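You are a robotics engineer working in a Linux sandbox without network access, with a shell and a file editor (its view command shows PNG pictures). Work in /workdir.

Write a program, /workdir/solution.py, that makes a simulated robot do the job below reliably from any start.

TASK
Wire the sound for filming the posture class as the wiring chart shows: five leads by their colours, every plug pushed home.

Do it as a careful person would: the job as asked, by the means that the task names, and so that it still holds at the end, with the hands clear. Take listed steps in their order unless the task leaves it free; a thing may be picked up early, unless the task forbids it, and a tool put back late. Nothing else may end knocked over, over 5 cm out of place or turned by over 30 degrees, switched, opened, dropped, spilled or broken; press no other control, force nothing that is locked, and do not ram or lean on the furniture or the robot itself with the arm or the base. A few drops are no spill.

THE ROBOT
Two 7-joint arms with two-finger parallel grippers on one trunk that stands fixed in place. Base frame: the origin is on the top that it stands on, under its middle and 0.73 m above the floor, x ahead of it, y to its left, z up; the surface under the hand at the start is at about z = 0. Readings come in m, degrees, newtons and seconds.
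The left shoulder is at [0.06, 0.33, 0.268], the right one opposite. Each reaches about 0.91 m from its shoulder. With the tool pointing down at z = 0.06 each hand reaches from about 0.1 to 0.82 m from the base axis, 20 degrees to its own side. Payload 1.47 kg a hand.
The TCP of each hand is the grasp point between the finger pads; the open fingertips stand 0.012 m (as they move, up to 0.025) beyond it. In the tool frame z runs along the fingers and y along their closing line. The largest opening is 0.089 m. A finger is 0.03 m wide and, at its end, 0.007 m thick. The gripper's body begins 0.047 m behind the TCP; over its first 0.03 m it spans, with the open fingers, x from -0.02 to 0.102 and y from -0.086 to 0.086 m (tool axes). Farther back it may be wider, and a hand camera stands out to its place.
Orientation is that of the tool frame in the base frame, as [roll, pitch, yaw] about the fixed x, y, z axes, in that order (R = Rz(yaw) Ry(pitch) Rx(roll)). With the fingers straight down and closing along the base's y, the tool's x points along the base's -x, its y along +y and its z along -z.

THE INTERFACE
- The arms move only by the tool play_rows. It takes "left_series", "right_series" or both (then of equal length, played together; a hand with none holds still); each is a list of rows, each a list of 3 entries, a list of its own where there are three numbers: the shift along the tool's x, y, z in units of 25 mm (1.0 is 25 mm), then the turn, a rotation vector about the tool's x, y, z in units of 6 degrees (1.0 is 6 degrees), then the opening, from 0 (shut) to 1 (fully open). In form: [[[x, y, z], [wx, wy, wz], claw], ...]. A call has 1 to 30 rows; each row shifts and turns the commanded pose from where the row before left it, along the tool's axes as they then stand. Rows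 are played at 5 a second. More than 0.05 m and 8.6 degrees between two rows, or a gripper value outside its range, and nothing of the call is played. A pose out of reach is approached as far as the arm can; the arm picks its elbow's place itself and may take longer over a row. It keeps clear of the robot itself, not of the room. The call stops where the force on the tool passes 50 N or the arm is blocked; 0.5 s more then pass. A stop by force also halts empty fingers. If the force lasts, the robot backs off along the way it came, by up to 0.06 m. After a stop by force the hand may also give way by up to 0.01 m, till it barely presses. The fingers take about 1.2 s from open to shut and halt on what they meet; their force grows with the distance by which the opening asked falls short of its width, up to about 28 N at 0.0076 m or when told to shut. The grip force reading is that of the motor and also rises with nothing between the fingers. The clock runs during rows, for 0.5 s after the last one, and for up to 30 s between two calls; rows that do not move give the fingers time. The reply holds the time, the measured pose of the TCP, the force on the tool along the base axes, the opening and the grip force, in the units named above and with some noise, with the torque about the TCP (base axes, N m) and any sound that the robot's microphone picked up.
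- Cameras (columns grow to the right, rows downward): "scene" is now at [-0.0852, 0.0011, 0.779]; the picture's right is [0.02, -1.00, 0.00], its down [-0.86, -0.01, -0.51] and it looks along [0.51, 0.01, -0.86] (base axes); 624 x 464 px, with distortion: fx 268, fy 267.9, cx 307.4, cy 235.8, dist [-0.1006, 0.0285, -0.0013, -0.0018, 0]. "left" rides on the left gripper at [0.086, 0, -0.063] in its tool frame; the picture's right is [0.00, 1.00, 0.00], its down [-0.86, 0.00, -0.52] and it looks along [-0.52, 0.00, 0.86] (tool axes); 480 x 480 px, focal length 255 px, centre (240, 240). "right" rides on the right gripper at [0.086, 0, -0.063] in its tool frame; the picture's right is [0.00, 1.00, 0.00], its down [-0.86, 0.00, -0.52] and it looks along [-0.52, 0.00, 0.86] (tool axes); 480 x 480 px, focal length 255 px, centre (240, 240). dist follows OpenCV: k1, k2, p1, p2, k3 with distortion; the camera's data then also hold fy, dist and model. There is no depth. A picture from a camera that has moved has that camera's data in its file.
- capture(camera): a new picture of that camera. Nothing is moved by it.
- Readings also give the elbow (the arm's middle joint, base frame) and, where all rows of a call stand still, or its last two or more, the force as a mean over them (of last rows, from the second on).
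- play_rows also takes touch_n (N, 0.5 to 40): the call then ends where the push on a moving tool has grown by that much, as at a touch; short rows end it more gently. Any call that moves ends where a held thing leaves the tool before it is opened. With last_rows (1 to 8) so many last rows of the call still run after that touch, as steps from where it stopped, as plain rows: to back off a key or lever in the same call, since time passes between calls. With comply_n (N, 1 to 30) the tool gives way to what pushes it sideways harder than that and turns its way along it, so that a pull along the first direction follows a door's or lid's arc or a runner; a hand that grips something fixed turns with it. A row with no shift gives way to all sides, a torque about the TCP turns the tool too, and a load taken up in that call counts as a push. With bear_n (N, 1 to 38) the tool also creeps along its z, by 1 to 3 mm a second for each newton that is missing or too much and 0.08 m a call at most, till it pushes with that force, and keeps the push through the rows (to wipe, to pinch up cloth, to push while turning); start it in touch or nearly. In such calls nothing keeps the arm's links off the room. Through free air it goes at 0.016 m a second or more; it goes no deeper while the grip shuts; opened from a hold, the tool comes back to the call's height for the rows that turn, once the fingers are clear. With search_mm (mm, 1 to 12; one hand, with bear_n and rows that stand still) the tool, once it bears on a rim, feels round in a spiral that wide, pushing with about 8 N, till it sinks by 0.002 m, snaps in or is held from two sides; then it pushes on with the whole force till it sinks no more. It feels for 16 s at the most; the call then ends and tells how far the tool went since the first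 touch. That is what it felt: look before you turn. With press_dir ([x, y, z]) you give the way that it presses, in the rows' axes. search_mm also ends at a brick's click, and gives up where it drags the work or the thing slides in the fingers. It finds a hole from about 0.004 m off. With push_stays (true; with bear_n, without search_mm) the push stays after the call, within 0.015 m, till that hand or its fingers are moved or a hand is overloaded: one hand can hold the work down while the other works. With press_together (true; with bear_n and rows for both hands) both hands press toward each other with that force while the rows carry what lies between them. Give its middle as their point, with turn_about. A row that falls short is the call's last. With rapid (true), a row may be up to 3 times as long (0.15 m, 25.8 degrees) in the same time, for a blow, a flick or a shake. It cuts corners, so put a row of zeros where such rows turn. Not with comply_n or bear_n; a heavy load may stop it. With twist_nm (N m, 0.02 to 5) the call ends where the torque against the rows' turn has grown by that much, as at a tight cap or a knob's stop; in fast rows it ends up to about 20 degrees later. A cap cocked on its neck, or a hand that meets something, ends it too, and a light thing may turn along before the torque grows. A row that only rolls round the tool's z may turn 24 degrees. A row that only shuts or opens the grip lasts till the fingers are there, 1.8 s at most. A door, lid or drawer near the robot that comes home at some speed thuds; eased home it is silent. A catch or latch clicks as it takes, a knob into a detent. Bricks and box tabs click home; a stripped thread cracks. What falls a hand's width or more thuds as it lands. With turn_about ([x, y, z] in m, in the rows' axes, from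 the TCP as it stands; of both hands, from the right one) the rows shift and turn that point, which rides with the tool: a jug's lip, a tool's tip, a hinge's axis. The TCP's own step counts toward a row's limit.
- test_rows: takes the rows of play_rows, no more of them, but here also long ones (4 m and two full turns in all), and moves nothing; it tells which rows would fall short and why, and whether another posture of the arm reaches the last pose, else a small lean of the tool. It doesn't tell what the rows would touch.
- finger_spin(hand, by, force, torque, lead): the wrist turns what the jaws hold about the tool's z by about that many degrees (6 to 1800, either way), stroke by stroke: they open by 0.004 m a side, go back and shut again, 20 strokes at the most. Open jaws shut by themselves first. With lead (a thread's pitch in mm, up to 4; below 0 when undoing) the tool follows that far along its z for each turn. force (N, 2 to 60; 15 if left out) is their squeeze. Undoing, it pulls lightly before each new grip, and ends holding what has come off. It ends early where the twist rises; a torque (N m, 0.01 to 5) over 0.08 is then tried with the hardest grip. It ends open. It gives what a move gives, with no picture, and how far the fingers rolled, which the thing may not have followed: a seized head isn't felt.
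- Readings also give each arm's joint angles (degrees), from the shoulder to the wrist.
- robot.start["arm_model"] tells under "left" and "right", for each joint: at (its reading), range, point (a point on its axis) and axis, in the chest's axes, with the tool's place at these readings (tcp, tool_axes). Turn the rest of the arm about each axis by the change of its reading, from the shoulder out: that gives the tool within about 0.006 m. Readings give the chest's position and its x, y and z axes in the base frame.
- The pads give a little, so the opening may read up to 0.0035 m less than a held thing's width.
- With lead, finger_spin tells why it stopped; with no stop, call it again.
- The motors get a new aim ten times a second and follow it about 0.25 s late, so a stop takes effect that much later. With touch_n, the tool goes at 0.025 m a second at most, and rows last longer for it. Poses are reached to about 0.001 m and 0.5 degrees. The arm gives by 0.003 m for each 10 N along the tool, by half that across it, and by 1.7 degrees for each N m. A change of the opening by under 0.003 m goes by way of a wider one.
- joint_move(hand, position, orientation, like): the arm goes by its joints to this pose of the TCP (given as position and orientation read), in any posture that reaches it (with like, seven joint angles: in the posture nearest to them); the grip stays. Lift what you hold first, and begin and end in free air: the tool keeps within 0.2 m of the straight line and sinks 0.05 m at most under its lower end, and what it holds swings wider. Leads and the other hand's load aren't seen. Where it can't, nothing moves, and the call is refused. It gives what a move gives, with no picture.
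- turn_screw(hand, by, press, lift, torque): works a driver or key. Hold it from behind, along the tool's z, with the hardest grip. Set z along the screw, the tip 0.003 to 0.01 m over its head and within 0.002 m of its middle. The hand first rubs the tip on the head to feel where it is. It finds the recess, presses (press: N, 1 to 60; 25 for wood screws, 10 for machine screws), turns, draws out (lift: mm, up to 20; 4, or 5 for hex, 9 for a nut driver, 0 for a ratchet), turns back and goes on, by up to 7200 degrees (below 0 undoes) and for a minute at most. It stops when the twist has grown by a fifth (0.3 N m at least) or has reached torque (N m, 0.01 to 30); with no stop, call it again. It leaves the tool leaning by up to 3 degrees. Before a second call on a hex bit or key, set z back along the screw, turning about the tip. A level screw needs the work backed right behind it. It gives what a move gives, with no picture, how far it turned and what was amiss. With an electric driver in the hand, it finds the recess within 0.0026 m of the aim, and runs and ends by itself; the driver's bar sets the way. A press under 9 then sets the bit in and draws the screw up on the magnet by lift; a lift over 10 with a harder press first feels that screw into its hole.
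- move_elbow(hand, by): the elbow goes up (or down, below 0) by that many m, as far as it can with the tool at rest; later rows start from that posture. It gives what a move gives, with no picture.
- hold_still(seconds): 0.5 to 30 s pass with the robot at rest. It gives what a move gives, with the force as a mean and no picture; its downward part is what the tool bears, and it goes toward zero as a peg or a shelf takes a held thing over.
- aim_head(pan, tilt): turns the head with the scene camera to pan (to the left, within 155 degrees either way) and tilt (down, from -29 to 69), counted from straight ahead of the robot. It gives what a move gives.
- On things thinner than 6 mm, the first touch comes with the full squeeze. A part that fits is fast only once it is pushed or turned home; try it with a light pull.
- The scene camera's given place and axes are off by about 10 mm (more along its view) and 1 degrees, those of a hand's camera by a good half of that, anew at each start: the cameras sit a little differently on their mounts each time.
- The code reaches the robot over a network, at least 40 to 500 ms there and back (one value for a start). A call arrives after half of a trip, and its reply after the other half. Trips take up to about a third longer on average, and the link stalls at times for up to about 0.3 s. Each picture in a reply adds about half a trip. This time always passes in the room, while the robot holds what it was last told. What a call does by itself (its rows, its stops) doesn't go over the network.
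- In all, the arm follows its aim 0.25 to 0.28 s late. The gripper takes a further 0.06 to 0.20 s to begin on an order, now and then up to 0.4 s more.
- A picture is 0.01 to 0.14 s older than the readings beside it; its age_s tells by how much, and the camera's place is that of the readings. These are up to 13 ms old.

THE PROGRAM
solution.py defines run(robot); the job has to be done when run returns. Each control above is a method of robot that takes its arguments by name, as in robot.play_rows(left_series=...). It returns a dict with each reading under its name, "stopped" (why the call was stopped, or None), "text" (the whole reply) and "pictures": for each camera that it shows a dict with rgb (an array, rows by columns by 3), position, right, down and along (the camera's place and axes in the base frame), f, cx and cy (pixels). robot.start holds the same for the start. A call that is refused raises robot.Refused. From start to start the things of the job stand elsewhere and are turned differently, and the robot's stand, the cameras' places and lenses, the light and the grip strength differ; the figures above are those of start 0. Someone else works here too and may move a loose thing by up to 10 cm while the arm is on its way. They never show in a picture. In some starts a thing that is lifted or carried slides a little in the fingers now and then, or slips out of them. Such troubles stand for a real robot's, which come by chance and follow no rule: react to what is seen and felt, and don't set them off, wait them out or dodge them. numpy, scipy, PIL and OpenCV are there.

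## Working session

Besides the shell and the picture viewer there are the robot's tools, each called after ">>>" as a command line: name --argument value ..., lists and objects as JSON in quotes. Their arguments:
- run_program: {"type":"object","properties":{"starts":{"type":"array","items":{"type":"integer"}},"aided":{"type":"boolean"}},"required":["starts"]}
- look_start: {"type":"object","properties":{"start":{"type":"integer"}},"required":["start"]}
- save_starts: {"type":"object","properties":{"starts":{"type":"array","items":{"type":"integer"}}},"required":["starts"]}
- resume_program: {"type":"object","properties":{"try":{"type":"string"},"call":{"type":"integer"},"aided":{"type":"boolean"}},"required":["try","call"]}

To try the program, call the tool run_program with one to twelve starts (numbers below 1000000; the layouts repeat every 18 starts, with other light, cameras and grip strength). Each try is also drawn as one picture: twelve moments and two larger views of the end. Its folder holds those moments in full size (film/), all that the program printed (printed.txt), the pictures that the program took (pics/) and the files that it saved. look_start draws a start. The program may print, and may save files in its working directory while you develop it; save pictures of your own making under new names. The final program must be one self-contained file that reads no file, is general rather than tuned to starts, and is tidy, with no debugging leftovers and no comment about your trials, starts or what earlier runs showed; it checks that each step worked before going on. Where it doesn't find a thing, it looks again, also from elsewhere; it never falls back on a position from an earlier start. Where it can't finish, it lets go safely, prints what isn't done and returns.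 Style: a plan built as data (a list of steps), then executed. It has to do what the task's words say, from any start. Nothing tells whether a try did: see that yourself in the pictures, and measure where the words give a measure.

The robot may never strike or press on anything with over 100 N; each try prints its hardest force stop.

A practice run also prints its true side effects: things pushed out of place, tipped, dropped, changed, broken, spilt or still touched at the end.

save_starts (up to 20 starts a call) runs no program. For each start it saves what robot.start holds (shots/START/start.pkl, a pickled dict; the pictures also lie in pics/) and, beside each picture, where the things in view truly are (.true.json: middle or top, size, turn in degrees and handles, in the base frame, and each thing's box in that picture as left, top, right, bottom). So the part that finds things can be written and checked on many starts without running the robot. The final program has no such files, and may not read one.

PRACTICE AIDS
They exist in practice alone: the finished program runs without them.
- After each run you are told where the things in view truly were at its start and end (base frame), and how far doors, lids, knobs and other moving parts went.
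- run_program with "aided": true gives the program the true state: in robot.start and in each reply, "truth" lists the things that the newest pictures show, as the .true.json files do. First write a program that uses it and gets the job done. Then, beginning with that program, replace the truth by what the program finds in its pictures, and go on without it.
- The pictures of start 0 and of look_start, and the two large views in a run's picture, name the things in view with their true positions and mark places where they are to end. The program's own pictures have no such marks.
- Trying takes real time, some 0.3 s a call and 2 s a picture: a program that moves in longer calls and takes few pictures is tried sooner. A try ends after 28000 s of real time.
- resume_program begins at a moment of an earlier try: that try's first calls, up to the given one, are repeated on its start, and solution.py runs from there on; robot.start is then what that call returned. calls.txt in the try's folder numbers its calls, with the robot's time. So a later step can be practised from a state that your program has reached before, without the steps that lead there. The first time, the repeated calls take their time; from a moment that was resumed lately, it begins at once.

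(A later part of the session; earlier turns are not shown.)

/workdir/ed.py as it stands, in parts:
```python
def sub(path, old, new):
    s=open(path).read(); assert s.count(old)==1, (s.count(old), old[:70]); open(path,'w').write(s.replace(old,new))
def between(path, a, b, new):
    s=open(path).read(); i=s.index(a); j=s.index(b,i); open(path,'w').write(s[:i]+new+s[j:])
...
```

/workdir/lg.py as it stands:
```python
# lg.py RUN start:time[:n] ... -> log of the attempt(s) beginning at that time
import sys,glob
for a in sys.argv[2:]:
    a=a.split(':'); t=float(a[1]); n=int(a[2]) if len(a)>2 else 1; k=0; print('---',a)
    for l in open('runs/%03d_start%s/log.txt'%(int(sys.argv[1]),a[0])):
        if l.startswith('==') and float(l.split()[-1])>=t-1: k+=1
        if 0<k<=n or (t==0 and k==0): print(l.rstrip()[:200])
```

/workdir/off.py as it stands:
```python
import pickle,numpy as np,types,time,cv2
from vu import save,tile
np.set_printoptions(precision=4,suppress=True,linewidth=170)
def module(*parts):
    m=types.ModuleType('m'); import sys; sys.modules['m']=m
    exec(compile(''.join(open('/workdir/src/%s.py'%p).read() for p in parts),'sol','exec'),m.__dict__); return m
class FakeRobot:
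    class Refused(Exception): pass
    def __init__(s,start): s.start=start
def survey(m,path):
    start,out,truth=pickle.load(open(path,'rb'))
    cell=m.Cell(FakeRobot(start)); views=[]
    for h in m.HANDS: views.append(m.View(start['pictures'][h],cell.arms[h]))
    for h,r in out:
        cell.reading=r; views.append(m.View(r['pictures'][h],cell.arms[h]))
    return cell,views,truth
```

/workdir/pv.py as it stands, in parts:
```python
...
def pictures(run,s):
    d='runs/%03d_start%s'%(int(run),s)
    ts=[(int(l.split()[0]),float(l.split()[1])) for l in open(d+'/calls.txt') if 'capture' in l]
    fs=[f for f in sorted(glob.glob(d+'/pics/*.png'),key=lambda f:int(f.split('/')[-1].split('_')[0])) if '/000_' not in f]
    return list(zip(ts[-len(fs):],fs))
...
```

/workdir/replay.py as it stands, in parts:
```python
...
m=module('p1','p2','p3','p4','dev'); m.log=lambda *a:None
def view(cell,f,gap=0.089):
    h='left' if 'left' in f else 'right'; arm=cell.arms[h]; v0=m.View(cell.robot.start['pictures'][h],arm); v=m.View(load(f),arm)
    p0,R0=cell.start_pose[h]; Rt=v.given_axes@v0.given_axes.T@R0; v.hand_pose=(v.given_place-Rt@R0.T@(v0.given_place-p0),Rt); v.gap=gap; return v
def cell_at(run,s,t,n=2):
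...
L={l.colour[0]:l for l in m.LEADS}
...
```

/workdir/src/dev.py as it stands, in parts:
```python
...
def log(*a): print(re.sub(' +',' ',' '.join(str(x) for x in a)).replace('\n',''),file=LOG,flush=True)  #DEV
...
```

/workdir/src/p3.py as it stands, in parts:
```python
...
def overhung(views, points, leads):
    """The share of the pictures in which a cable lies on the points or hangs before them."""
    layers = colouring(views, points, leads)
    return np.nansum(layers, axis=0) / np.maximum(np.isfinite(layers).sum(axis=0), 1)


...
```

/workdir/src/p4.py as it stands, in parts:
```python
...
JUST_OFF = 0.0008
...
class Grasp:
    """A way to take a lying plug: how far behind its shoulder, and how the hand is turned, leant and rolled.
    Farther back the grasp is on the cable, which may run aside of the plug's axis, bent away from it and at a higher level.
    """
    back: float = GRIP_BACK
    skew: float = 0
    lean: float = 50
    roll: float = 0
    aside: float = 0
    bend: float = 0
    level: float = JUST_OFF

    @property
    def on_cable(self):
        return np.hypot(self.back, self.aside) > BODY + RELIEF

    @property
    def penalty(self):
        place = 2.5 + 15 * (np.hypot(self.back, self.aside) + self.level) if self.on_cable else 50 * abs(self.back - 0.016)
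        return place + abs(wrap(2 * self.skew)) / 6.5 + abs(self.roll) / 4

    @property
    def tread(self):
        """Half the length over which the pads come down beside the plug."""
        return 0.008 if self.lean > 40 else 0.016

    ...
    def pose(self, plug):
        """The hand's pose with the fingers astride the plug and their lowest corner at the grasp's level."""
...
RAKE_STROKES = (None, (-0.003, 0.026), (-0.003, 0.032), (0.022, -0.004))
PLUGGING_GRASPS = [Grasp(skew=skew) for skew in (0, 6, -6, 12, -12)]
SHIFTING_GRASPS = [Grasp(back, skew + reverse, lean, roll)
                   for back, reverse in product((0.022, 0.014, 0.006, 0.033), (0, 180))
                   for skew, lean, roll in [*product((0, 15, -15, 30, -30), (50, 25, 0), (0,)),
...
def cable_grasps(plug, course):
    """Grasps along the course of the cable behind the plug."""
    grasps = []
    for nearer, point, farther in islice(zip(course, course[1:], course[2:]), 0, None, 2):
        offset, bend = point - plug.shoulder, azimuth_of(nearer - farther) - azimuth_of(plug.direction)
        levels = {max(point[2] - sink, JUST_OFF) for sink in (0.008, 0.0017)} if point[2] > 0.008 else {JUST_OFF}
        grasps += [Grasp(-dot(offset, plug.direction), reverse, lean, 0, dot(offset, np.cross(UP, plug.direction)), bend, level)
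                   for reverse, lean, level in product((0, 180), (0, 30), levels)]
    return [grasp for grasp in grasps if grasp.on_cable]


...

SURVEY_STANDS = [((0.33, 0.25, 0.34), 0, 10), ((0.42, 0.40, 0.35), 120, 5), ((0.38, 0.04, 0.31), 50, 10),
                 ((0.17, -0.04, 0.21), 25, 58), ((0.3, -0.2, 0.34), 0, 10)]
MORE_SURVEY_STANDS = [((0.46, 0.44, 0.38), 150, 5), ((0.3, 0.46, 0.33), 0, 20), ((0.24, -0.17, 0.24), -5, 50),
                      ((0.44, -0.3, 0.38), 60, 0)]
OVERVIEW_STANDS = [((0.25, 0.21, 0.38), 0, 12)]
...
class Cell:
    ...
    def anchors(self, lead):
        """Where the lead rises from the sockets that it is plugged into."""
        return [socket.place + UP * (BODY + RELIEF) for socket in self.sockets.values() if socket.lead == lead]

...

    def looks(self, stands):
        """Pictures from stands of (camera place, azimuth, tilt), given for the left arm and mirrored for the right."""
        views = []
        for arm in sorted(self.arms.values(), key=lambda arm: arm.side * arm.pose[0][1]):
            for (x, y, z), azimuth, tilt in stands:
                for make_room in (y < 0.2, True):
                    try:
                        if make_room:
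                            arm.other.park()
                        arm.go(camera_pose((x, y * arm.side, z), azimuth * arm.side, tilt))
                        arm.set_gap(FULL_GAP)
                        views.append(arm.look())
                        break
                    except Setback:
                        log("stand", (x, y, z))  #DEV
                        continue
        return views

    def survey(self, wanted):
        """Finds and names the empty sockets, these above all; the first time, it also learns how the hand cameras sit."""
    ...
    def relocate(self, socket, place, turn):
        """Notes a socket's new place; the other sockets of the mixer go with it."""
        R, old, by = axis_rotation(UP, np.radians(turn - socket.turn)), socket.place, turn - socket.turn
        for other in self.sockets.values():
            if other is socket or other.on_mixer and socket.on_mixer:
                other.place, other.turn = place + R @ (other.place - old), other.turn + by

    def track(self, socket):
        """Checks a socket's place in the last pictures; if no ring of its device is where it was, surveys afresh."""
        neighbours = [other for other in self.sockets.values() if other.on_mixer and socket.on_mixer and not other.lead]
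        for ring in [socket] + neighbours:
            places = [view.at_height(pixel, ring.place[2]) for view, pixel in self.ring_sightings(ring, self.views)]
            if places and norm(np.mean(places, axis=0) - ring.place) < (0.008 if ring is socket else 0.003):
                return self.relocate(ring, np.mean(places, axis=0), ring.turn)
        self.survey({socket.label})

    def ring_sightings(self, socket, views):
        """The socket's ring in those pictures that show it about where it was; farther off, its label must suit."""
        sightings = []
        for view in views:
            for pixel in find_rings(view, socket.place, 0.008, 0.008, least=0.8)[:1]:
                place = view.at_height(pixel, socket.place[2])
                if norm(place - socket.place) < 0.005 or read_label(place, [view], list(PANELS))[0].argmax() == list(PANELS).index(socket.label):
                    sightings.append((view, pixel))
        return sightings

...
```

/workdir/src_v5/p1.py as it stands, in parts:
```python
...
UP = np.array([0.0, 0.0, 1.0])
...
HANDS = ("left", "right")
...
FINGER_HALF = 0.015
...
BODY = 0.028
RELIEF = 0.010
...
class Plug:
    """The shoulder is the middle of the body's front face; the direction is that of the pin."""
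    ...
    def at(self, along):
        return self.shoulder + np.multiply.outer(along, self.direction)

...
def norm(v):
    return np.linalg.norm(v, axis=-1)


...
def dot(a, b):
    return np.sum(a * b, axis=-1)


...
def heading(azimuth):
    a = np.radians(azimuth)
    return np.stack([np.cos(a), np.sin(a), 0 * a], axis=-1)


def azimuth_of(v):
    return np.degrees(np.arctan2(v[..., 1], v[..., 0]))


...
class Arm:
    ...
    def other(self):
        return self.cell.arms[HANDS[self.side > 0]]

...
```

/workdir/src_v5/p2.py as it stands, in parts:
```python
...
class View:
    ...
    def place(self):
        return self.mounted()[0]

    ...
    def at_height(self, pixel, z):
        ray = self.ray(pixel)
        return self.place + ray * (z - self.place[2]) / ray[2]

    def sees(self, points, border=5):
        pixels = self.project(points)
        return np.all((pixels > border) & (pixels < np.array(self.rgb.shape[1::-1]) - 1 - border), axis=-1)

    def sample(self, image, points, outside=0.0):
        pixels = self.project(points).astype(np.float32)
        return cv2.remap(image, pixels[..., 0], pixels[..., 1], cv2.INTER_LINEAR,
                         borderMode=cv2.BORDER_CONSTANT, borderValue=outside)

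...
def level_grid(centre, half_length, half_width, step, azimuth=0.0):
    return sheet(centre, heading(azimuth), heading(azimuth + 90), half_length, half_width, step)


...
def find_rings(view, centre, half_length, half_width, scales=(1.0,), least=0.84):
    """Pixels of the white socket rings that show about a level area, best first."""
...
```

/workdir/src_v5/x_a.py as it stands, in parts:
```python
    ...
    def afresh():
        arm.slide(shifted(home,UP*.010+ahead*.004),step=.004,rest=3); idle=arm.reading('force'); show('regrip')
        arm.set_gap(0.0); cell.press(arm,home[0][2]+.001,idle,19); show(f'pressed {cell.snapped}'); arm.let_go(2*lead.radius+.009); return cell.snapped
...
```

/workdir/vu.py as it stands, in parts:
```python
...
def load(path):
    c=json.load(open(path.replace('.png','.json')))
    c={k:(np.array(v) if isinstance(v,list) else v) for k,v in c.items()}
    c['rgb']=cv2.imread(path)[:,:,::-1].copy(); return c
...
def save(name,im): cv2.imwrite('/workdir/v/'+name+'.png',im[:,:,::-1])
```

View /workdir/v/a.png

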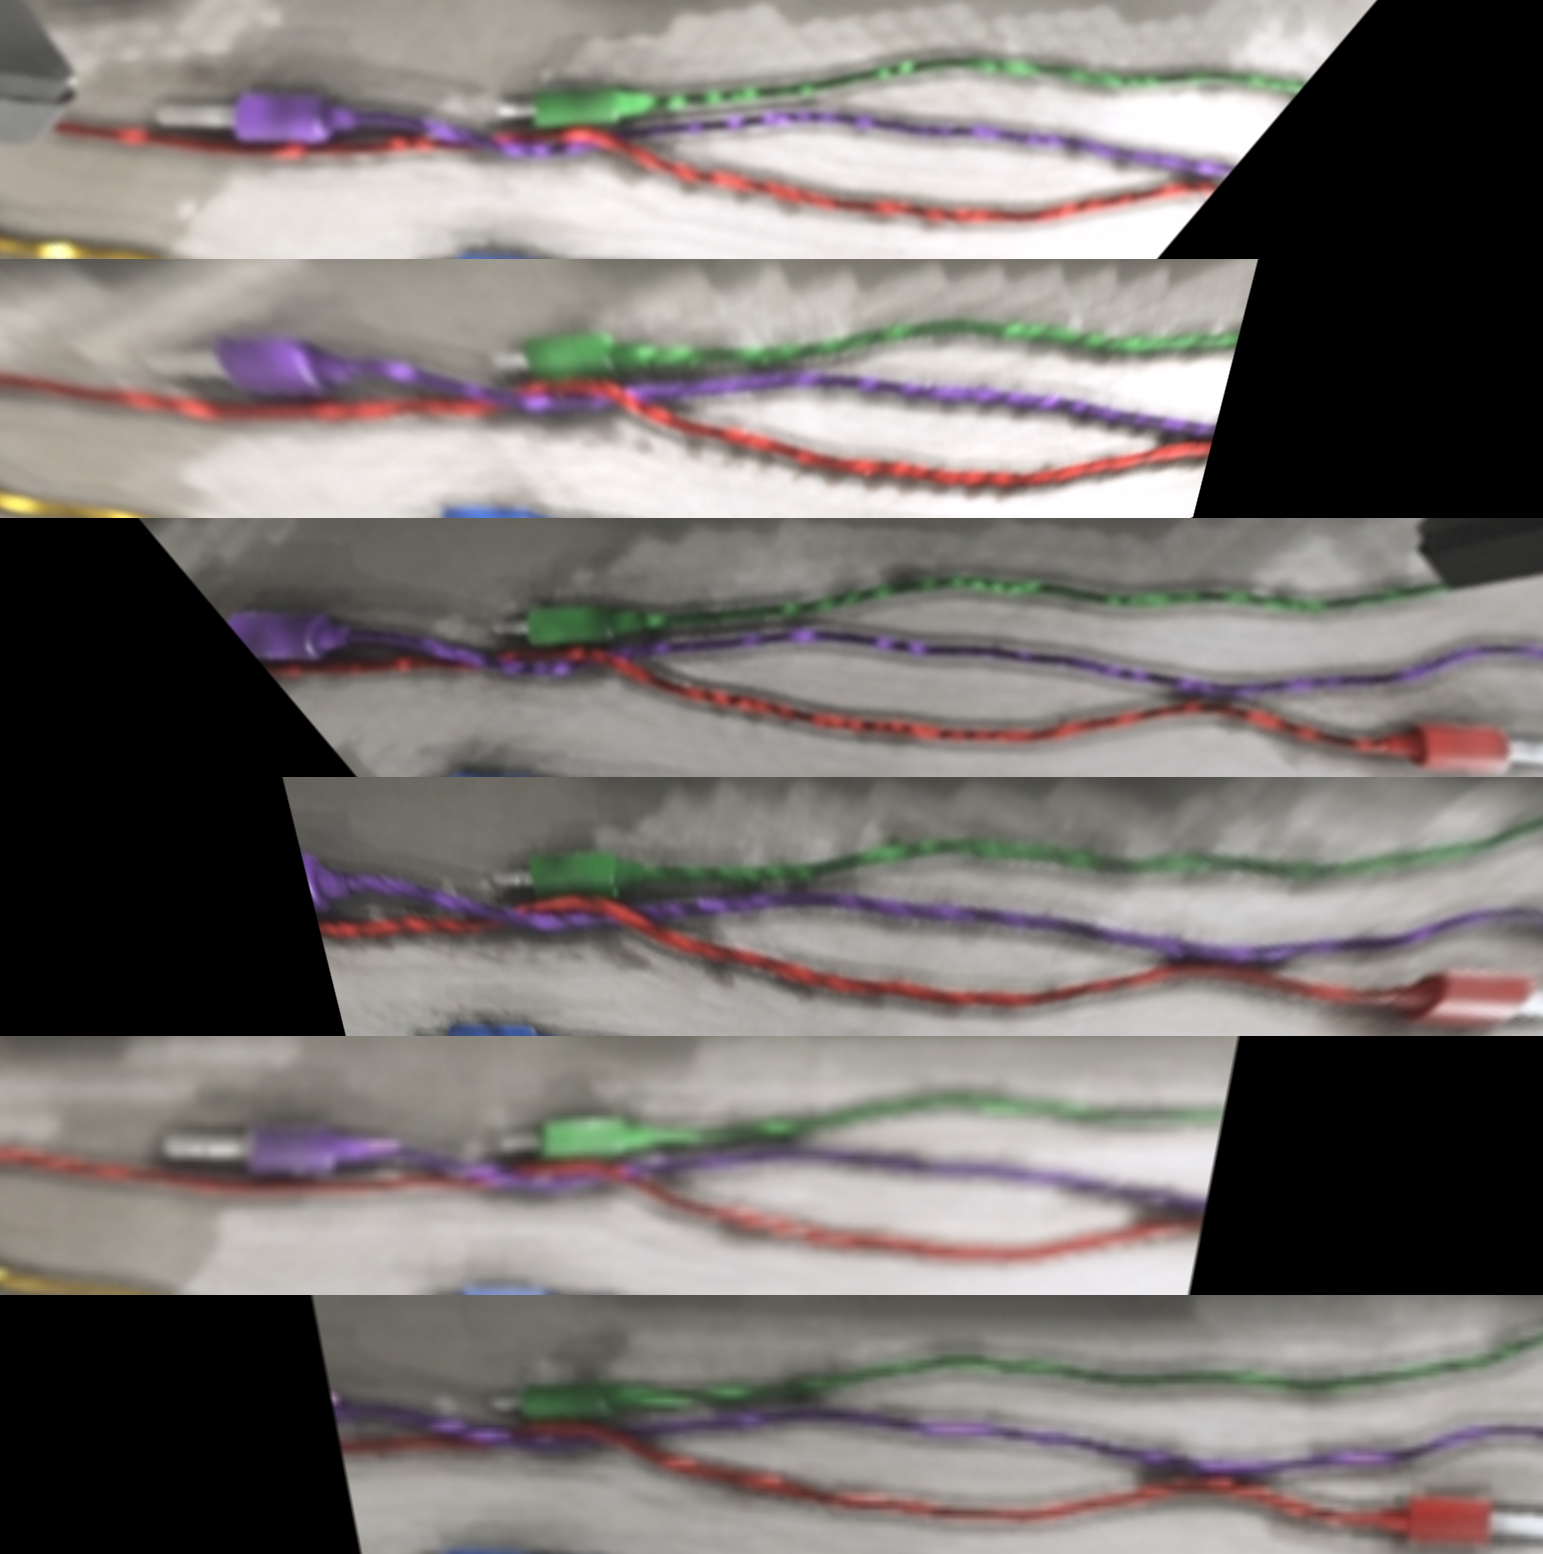

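```bash
cd /workdir && for s in 25 27 28 29 33 35; do echo $s; python3 lg.py 39 $s:0:0 | grep merits; done; cat > t36.py <<'E'
from replay import *
for s in (25,27,28,29,33,35):
    lines=open(f'runs/039_start{s}/log.txt').read().split('\n==')[1:]
    for b in lines:
        t=float(b.split('\n')[0].split()[-1]); c=b.split()[0]
        x=re.search(r'move \[ *(\S+) +(\S+) +\S+ *\] (\S+) (\w+) (\S+)',b)
        if not x or c in('green',) or t>1600: continue
        cell=cell_at(39,s,t); lead=L[c[0]]
        plug=m.Plug(lead,np.array([float(x[1]),float(x[2]),lead.radius]),m.heading(float(x[3])))
        others=[o for o in m.LEADS if o!=lead and cell.anchors(o)]
        if not others: continue
        grid=m.level_grid(plug.at(-.022),.025,.025,.001,m.azimuth_of(plug.direction))
        v=m.overhung(cell.views,grid,others).sum()
        if v>3: print(s,t,c,plug.shoulder.round(3),x[5],round(v),[round(m.overhung([w],grid,others).sum()) for w in cell.views])
E
time python3 t36.py
```

```text
25
merits [0.84 0.89 0.9 0.86 0.25 0.9 0.92 0.89 0.93 0.88]
merits [0.83 0.87 0.9 0.87 0.91 0.91 0.92 0.89 0.93 0.89]
27
merits [0.93 0.94 0.94 0.88 0.25 0.93 0.94 0.9 0.94 0.89]
merits [0.93 0.92 0.94 0.9 0.82 0.93 0.94 0.91 0.94 0.9 ]
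28
merits [0.91 0.84 0.91 0.84 0.25 0.91 0.93 0.9 0.92 0.88]
merits [0.89 0.83 0.91 0.89 0.86 0.92 0.93 0.91 0.93 0.9 ]
29
merits [0.95 0.93 0.91 0.89 0.94 0.94 0.94 0.92 0.94 0.93]
33
merits [0.9 0.91 0.83 0.95 0.89 0.93 0.95 0.93 0.96 0.93]
35
merits [0.55 0.89 0.94 0.88 0.89 0.92 0.93 0.91 0.93 0.91]
merits [0.89 0.89 0.94 0.9 0.92 0.92 0.93 0.91 0.93 0.92]
25 1480.1 purple [ 0.388 -0.007  0.008] G(33,0,50,0) 389 [256, 322]
27 1238.8 purple [0.259 0.013 0.008] G(22,0,50,0) 67 [89, 45]
real	1m2.880s
user	1m1.840s
sys	0m1.023s
```

```bash
cd /workdir && cat > t37.py <<'E'
from replay import *
from vu import save,tile
import cv2
rows=[]
for s,lab in ((25,'SPKR IN'),(27,'SPKR IN'),(28,'SPKR IN'),(35,'MIC OUT')):
    t0=[float(l.split()[-1]) for l in open(f'runs/039_start{s}/log.txt') if l.startswith('==')][0]
    cell=cell_at(39,s,t0); V=[view(cell,f) for (_,t),f in pictures(39,s) if t<t0]; p=cell.sockets[lab].place; ims=[]
    for v in V:
        if v.sees(p,14):
            im=v.sample(v.rgb,m.level_grid(p,.03,.03,.0004)).copy(); n=len(m.find_rings(v,p,.004,.004,scales=(.93,1.1)))
            cv2.putText(im,f'{n} {v.arm.name[0]}'+','.join('%d'%(x*100) for x in v.place),(1,12),0,.45,(255,0,255),1); ims.append(im)
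    ims+=[ims[0]*0]*(10-len(ims)); rows.append(np.concatenate(ims[:10],1)); print(s,p.round(3))
save('a',np.concatenate(rows))
E
python3 t37.py
```

```text
25 [ 0.417 -0.38   0.072]
27 [ 0.423 -0.342  0.069]
28 [ 0.437 -0.351  0.07 ]
35 [0.479 0.394 0.042]
```

View /workdir/v/a.png

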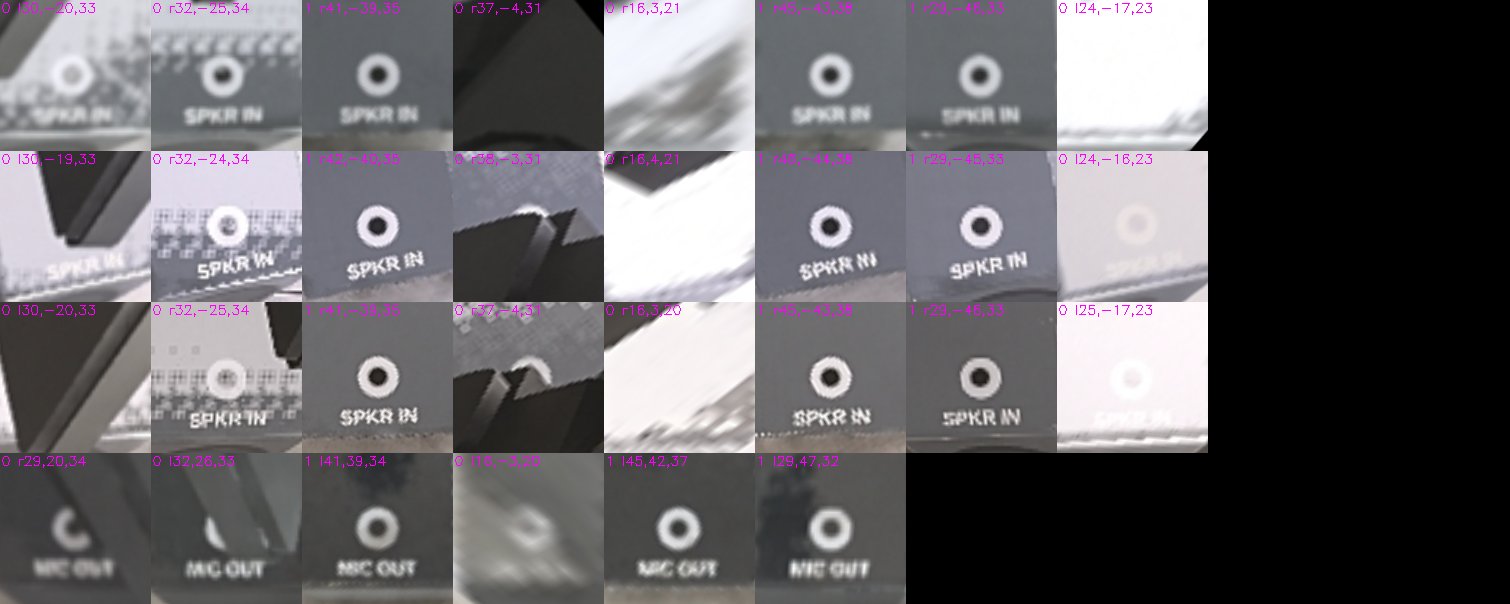

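```bash
cd /workdir && cp -r src src_v5b
cat > e1.py <<'E'
from ed import *
# explicit on_cable
between(p4,'''    level: float = JUST_OFF
''','''    @property
    def penalty(self):''','''    level: float = JUST_OFF
    on_cable: bool = False

    @property
    def reach(self):
        return float(np.hypot(self.back, self.aside))

''') if False else None
sub(p4,'''    level: float = JUST_OFF

    @property
    def on_cable(self):
        return np.hypot(self.back, self.aside) > BODY + RELIEF
''','''    level: float = JUST_OFF
    on_cable: bool = False

    @property
    def tail(self):
        return np.hypot(self.back, self.aside)
''')
sub(p4,"2.5 + 15 * (np.hypot(self.back, self.aside) + self.level)","2.5 + 15 * (self.tail + self.level)")
sub(p4,'''dot(offset, np.cross(UP, plug.direction)), bend, level)
''','''dot(offset, np.cross(UP, plug.direction)), bend, level, True)
''')
sub(p4,"return [grasp for grasp in grasps if grasp.on_cable]","return [grasp for grasp in grasps if grasp.tail > BODY + RELIEF]")
sub(p4,'''for skew in (0, 6, -6, 12, -12)]
''','''for skew in (0, 6, -6, 12, -12)]
PULLING_GRASPS = [Grasp(BODY + FINGER_HALF + 0.003, skew + reverse, 0) for skew, reverse in product((0, 12, -12), (0, 180))]
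''')
# survey stands
sub(p4,'''SURVEY_STANDS = [((0.33, 0.25, 0.34), 0, 10), ((0.42, 0.40, 0.35), 120, 5), ((0.38, 0.04, 0.31), 50, 10),
                 ((0.17, -0.04, 0.21), 25, 58), ((0.3, -0.2, 0.34), 0, 10)]
MORE_SURVEY_STANDS = [((0.46, 0.44, 0.38), 150, 5), ((0.3, 0.46, 0.33), 0, 20), ((0.24, -0.17, 0.24), -5, 50),
                      ((0.44, -0.3, 0.38), 60, 0)]''','''SURVEY_STANDS = [((0.33, 0.25, 0.34), 0, 10), ((0.3, 0.46, 0.33), 0, 20), ((0.42, 0.40, 0.35), 120, 5),
                 ((0.38, 0.04, 0.31), 50, 10), ((0.17, -0.04, 0.21), 25, 58), ((0.3, -0.2, 0.34), 0, 10)]
MORE_SURVEY_STANDS = [((0.46, 0.44, 0.38), 150, 5), ((0.38, 0.33, 0.38), 0, 5), ((0.36, 0.14, 0.36), 0, 10),
                      ((0.44, -0.3, 0.38), 60, 0)]''')
sub(p4,'''    def looks(self, stands):
        """Pictures from stands of (camera place, azimuth, tilt), given for the left arm and mirrored for the right."""
        views = []
        for arm in sorted(self.arms.values(), key=lambda arm: arm.side * arm.pose[0][1]):''','''    def looks(self, stands, hands=HANDS):
        """Pictures from stands of (camera place, azimuth, tilt), given for the left arm and mirrored for the right."""
        views = []
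        for arm in sorted((self.arms[hand] for hand in hands), key=lambda arm: arm.side * arm.pose[0][1]):''')
between(p4,'    def track(self, socket):','    def ring_sightings(','''    def track(self, socket):
        """Checks a socket's place in the last pictures, else from close by; if it is not where it was, surveys afresh."""
        x, y, _ = socket.place
        close_by = [((x - 0.07, abs(y) + 0.07 * (not socket.on_mixer), 0.35), 0, 10)]
        if not (self.confirm(socket, self.views) or self.confirm(socket, self.looks(close_by, [HANDS[int(y < 0)]]))):
            self.survey({socket.label})

    def confirm(self, socket, views):
        """Whether the pictures show a ring of the socket's device about where it was; if so, notes its place."""
        neighbours = [other for other in self.sockets.values() if other.on_mixer and socket.on_mixer and not other.lead]
        for ring in [socket] + neighbours:
            places = [view.at_height(pixel, ring.place[2]) for view, pixel in self.ring_sightings(ring, views)]
            if places and norm(np.mean(places, axis=0) - ring.place) < (0.008 if ring is socket else 0.003):
                self.relocate(ring, np.mean(places, axis=0), ring.turn)
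                return True
        return False

''')
E
cat ed.py; python3 e1.py && grep -n "def track" -A22 src/p4.py | head -40; python3 - <<'E'
import json,glob
for s in (7,9,16,6):
    f=glob.glob(f'/workdir/shots/{s}/pics/*scene*.true.json')[0]; T=json.load(open(f)); T=T if isinstance(T,list) else T.get('things',T)
    print(s,[(t['name'],t['centre']) for t in T if 'plug' in t['name'] and ('red' in t['name'] or 'green' in t['name'] or 'purple' in t['name'])])
E
grep -o "purple plug middle \[[^]]*\]" runs/032_start24/printed.txt | head -2; python3 lg.py 32 24:0:0 34:0:0 | cut -c1-200
```

```text
def sub(path, old, new):
    s=open(path).read(); assert s.count(old)==1, (s.count(old), old[:70]); open(path,'w').write(s.replace(old,new))
def between(path, a, b, new):
    s=open(path).read(); i=s.index(a); j=s.index(b,i); open(path,'w').write(s[:i]+new+s[j:])
p1,p2,p3,p4=('src/p%d.py'%i for i in (1,2,3,4))
306:    def track(self, socket):
307-        """Checks a socket's place in the last pictures, else from close by; if it is not where it was, surveys afresh."""
308-        x, y, _ = socket.place
309-        close_by = [((x - 0.07, abs(y) + 0.07 * (not socket.on_mixer), 0.35), 0, 10)]
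310-        if not (self.confirm(socket, self.views) or self.confirm(socket, self.looks(close_by, [HANDS[int(y < 0)]]))):
311-            self.survey({socket.label})
312-
313-    def confirm(self, socket, views):
314-        """Whether the pictures show a ring of the socket's device about where it was; if so, notes its place."""
315-        neighbours = [other for other in self.sockets.values() if other.on_mixer and socket.on_mixer and not other.lead]
316-        for ring in [socket] + neighbours:
317-            places = [view.at_height(pixel, ring.place[2]) for view, pixel in self.ring_sightings(ring, views)]
318-            if places and norm(np.mean(places, axis=0) - ring.place) < (0.008 if ring is socket else 0.003):
319-                self.relocate(ring, np.mean(places, axis=0), ring.turn)
320-                return True
321-        return False
322-
323-    def ring_sightings(self, socket, views):
324-        """The socket's ring in those pictures that show it about where it was; farther off, its label must suit."""
325-        sightings = []
326-        for view in views:
327-            for pixel in find_rings(view, socket.place, 0.008, 0.008, least=0.8)[:1]:
328-                place = view.at_height(pixel, socket.place[2])
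7 [('red plug', [0.338, 0.354, 0.007]), ('red plug', [0.296, -0.247, 0.007]), ('green plug', [0.338, 0.07, 0.006]), ('green plug', [0.361, -0.377, 0.006]), ('purple plug', [0.335, 0.178, 0.007]), ('purple plug', [0.321, -0.354, 0.007])]
9 [('red plug', [0.237, 0.216, 0.007]), ('red plug', [0.188, -0.386, 0.007]), ('green plug', [0.25, 0.059, 0.006]), ('green plug', [0.306, -0.362, 0.006]), ('purple plug', [0.276, 0.265, 0.007]), ('purple plug', [0.27, -0.262, 0.008])]
16 [('red plug', [0.277, 0.244, 0.007]), ('red plug', [0.206, -0.357, 0.007]), ('green plug', [0.357, 0.132, 0.006]), ('green plug', [0.396, -0.314, 0.007]), ('purple plug', [0.325, 0.239, 0.007]), ('purple plug', [0.316, -0.295, 0.007])]
6 [('red plug', [0.237, 0.292, 0.007]), ('red plug', [0.237, -0.312, 0.007]), ('green plug', [0.3, 0.125, 0.006]), ('green plug', [0.31, -0.322, 0.006]), ('purple plug', [0.385, 0.308, 0.008]), ('purple plug', [0.274, -0.213, 0.008])]
--- ['24', '0', '0']
stand (0.33, 0.25, 0.34)
merits [0.92 0.86 0.95 0.88 0.84 0.93 0.93 0.91 0.94 0.92]
survey {}
move [ 0.276 -0.218 0.008] -90 right G(14,0,25,0) None 2.4 [ 44. -20. 1. 156. -19. 64. 146.]
close 0.95 0.006 [-3. 1. -0.] TRUE [0.7 0.1 0.5] tilt 90
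then G(14,0,25,0) None 2.8 7
close 0.95 0.007 [-0. 0. -0.] TRUE [0.8 0. 0.5] tilt 90
shut 0.0148 [ 0. -1.6 -0.8] TRUE [-0.2 0. 0.5] tilt 90
grip device CLIP OUT left [ 98. -64. -69. 151. -62. 76. -109.] [ 0.05 -0. -1. ]
MOVED clip microphone receiver t 112.9 total [-2. 0. 25.] 0.0
MOVED clip microphone receiver t 118.1 total [-49. 0. 130.] 0.0
tug 0 4 True [ 49. 113. -0.] F=[0.1, 3.0, 0.0] gap=0.0148 the force on t F=[-0.1, -1.4, -4.7] gap=0.0702 the force on t [ 0.06 0. -1. ]
MOVED clip microphone receiver t 123.7 total [-50. 19. 119.] 0.0
tug 50 8 True [ 45. 106. 1.] F=[0.4, 2.7, 0.5] gap=0.0148 the force on t F=[-0.2, -3.6, -5.3] gap=0.0702 the force on t [ 0.05 -0.76 -0.64]
tug 65 10 True [ 48. 109. 3.] F=[0.6, 3.8, 1.4] gap=0.0148 the force on t F=[-0.8, -3.7, -4.4] gap=0.0702 the force on t [ 0.04 -0.9 -0.44]
MOVED clip microphone receiver t 135.9 total [-55. 13. 113.] -1.0
tug 65 14 True [ 45. 105. 6.] F=[0.6, 4.2, 0.3] gap=0.0148 the force on t F=[-0.9, -3.6, -5.8] gap=0.0702 the force on t [ 0.04 -0.9 -0.43]
MOVED clip microphone receiver t 138.7 total [-49. 26. 108.] -1.0
MOVED clip microphone receiver t 140.8 total [-52. 18. 108.] -2.0
tug 80 14 True [ 49. 110. 8.] F=[0.4, 3.4, 1.1] gap=0.0148 the force on t F=[-0.2, -3.4, -5.0] gap=0.0702 the force on t [ 0.04 -0.98 -0.19]
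MOVED clip microphone receiver t 146.0 total [-50. 0. 129.] 0.0
MOVED clip microphone receiver t 151.5 total [ 0. 2. 19.] 0.0
put back [-0. 1. 14.] F=[0.0, -0.8, -2.5] gap=0.0702 the force on t
MOVED clip microphone receiver t 154.7 total [2. 2. 5.] -1.0
lay [ 0.259 -0.139 0.008] -96
stand (0.38, 0.04, 0.31)
stand (0.38, 0.04, 0.31)
stand (0.33, 0.25, 0.34)
stand (0.38, 0.04, 0.31)
stand (0.38, 0.04, 0.31)
merits [0.9 0.63 0.94 0.85 0.84 0.95 0.96 0.94 0.96 0.91]
merits [0.91 0.64 0.95 0.9 0.89 0.95 0.93 0.95 0.97 0.93]
survey {'CAM IN': array([-0., 0., 0.]), 'SPKR IN': array([-0., 0., 0.]), 'MIC': array([-0., 1., -1.]), 'MUSIC': array([-0., 1., -1.]), 'MUSIC OUT': array([-1., -0., 0.]), 'MIC OUT': array([-0., -0., -
--- ['34', '0', '0']
stand (0.33, 0.25, 0.34)
merits [0.9 0.91 0.96 0.83 0.88 0.94 0.94 0.92 0.95 0.91]
survey {}
move [0.36 0.143 0.006] 90 left G(14,0,50,0) None 1.4 [ 77. 22. -26. 116. -21. 84. 149.]
close 0.92 0.01 [-4. -1. -0.] TRUE [-0.1 0.7 0. ] tilt 90
then G(22,0,25,0) None 2.3 20
close 0.95 0.009 [ 0. 0. -0.] TRUE [-0.4 0.4 0. ] tilt 90
shut 0.0113 [ 1.2 -1.6 0.1] TRUE [0.6 1.4 0. ] tilt 90
grip device CAM IN right [ 85. -54. -66. 155. -63. 62. -121.] [ 0.17 0.02 -0.98]
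MOVED video camera t 133.0 total [11. 2. 20.] 1.0
MOVED video camera t 138.6 total [-41. 1. 121.] 1.0
tug 0 4 True [ 48. -122. 5.] F=[-0.6, -4.4, 1.0] gap=0.0113 the force on t F=[0.9, 3.4, -10.2] gap=0.07 the force on t [ 0.18 0.03 -0.98]
MOVED video camera t 145.6 total [-41. -14. 117.] 4.0
tug 50 8 True [ 48. -119. 8.] F=[-0.2, -2.6, 1.1] gap=0.0113 the force on t F=[0.0, 2.6, -10.5] gap=0.07 the force on t [ 0.18 0.76 -0.62]
tug 65 10 True [ 46. -121. 11.] F=[-0.8, -3.1, 1.0] gap=0.0113 the force on t F=[0.4, 3.7, -10.5] gap=0.07 the force on t [ 0.17 0.89 -0.41]
MOVED video camera t 160.8 total [-41. -8. 108.] 6.0
tug 65 14 True [ 44. -115. 11.] F=[-0.2, -0.9, 1.2] gap=0.0121 the force on t F=[1.0, 1.5, -8.3] gap=0.07 the force on t [ 0.17 0.89 -0.41]
MOVED video camera t 165.4 total [-39. -14. 109.] 20.0
MOVED video camera t 168.1 total [-42. -5. 108.] 19.0
tug 80 14 True [ 43. -117. 14.] F=[-0.1, -4.4, 0.4] gap=0.0116 the force on t F=[0.1, 3.7, -10.2] gap=0.07 the force on t [ 0.17 0.97 -0.18]
MOVED video camera t 174.3 total [-38. 2. 116.] 1.0
MOVED video camera t 180.5 total [9. 1. 9.] 1.0
THUD 182.0
put back [-1. 0. 27.] F=[2.7, 1.7, -2.4] gap=0.07 heard: thud the force on t
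MOVED video camera t 184.3 total [-6. 0. 0.] 2.0
lay [0.295 0.094 0.006] 94
stand (0.33, 0.25, 0.34)
merits [0.91 0.9 0.96 0.85 0.91 0.94 0.94 0.92 0.95 0.9 ]
survey {'CLIP OUT': array([ 0., -0., 0.]), 'SPKR': array([ 4., -1., -0.]), 'CLIP': array([ 0., -1., -0.]), 'MUSIC': array([ 3., -1., 0.]), 'MUSIC OUT': array([0., 0., 0.]), 'MIC': array([ 2., -1., -0.
SETBACK free the leads that run under a device a lead still runs under a device
move [0.271 0.113 0.006] 130 left G(22,180,0,0) None 2.2 [ 46. -18. 0. 155. 0. 42. -4.]
close 0.95 0.011 [ 0. -2. -0.] TRUE [1. 0.5 0. ] tilt 90
then G(33,180,0,0) None 2.8 4
close 0.96 0.007 [ 0. 0. -0.] TRUE [1.1 0.5 0. ] tilt 90
shut 0.0113 [-0.7 -0.7 0.3] TRUE [-0.9 -0.5 0. ] tilt 90
grip device CAM IN right [ 84. -54. -65. 156. -63. 62. -121.] [ 0.17 0.02 -0.98]
MOVED video camera t 329.7 total [-3. 1. 26.] 1.0
MOVED video camera t 335.3 total [-56. 1. 126.] 1.0
tug 0 4 True [ 42. -100. 0.] F=[0.7, -2.8, -0.5] gap=0.0113 the force on t F=[-0.8, 2.6, -9.3] gap=0.0701 the force on t [ 0.18 0.02 -0.98]
MOVED video camera t 342.8 total [-54. -21. 120.] 4.0
tug 50 8 True [ 41. -97. 2.] F=[0.3, -2.7, 0.7] gap=0.0113 the force on t F=[-0.2, 3.3, -9.0] gap=0.0701 the force on t [ 0.17 0.76 -0.63]
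THUD 351.7
tug 65 10 True [ 43. -99. 3.] F=[2.1, -3.8, -0.1] gap=0.0117 heard: thud the force on t F=[-1.2, 0.2, 0.0] gap=0.0598 heard: thud the force on t [ 0.17 0.86 -0.48]
MOVED video camera t 361.9 total [-41. 67. -18.] -112.0
tug 65 14 False [ 4. -5. 1.] F=[3.2, -9.5, -1.3] gap=0.0117 F=[0.2, 0.9, 0.4] gap=0.0 [ 0.17 0.9 -0.41]
MOVED video camera t 371.9 total [-43. 67. -18.] -126.0
MOVED video camera t 373.6 total [-44. 67. -17.] -114.0
put back [-1. -3. 35.] F=[-0.1, -4.3, 3.4] gap=0.0 the force on t
MOVED video camera t 375.7 total [-44. 67. -17.] -122.0
MOVED video camera t 377.7 total [-45. 67. -18.] -137.0
lay [0.211 0.224 0.006] 128
SETBACK free the leads that run under a device the green lead is caught on something
lay [0.211 0.224 0.006] 128
recover: no place
```

```bash
cd /workdir && tail -3 runs/032_start24/calls.txt; python3 pv.py 32 3 520 24:60:2 24:123:1 24:140:1 24:9999:-2
```

```text
188 321.3 s joint_move
189 323.6 s joint_move
190 325.2 s joint_move
```

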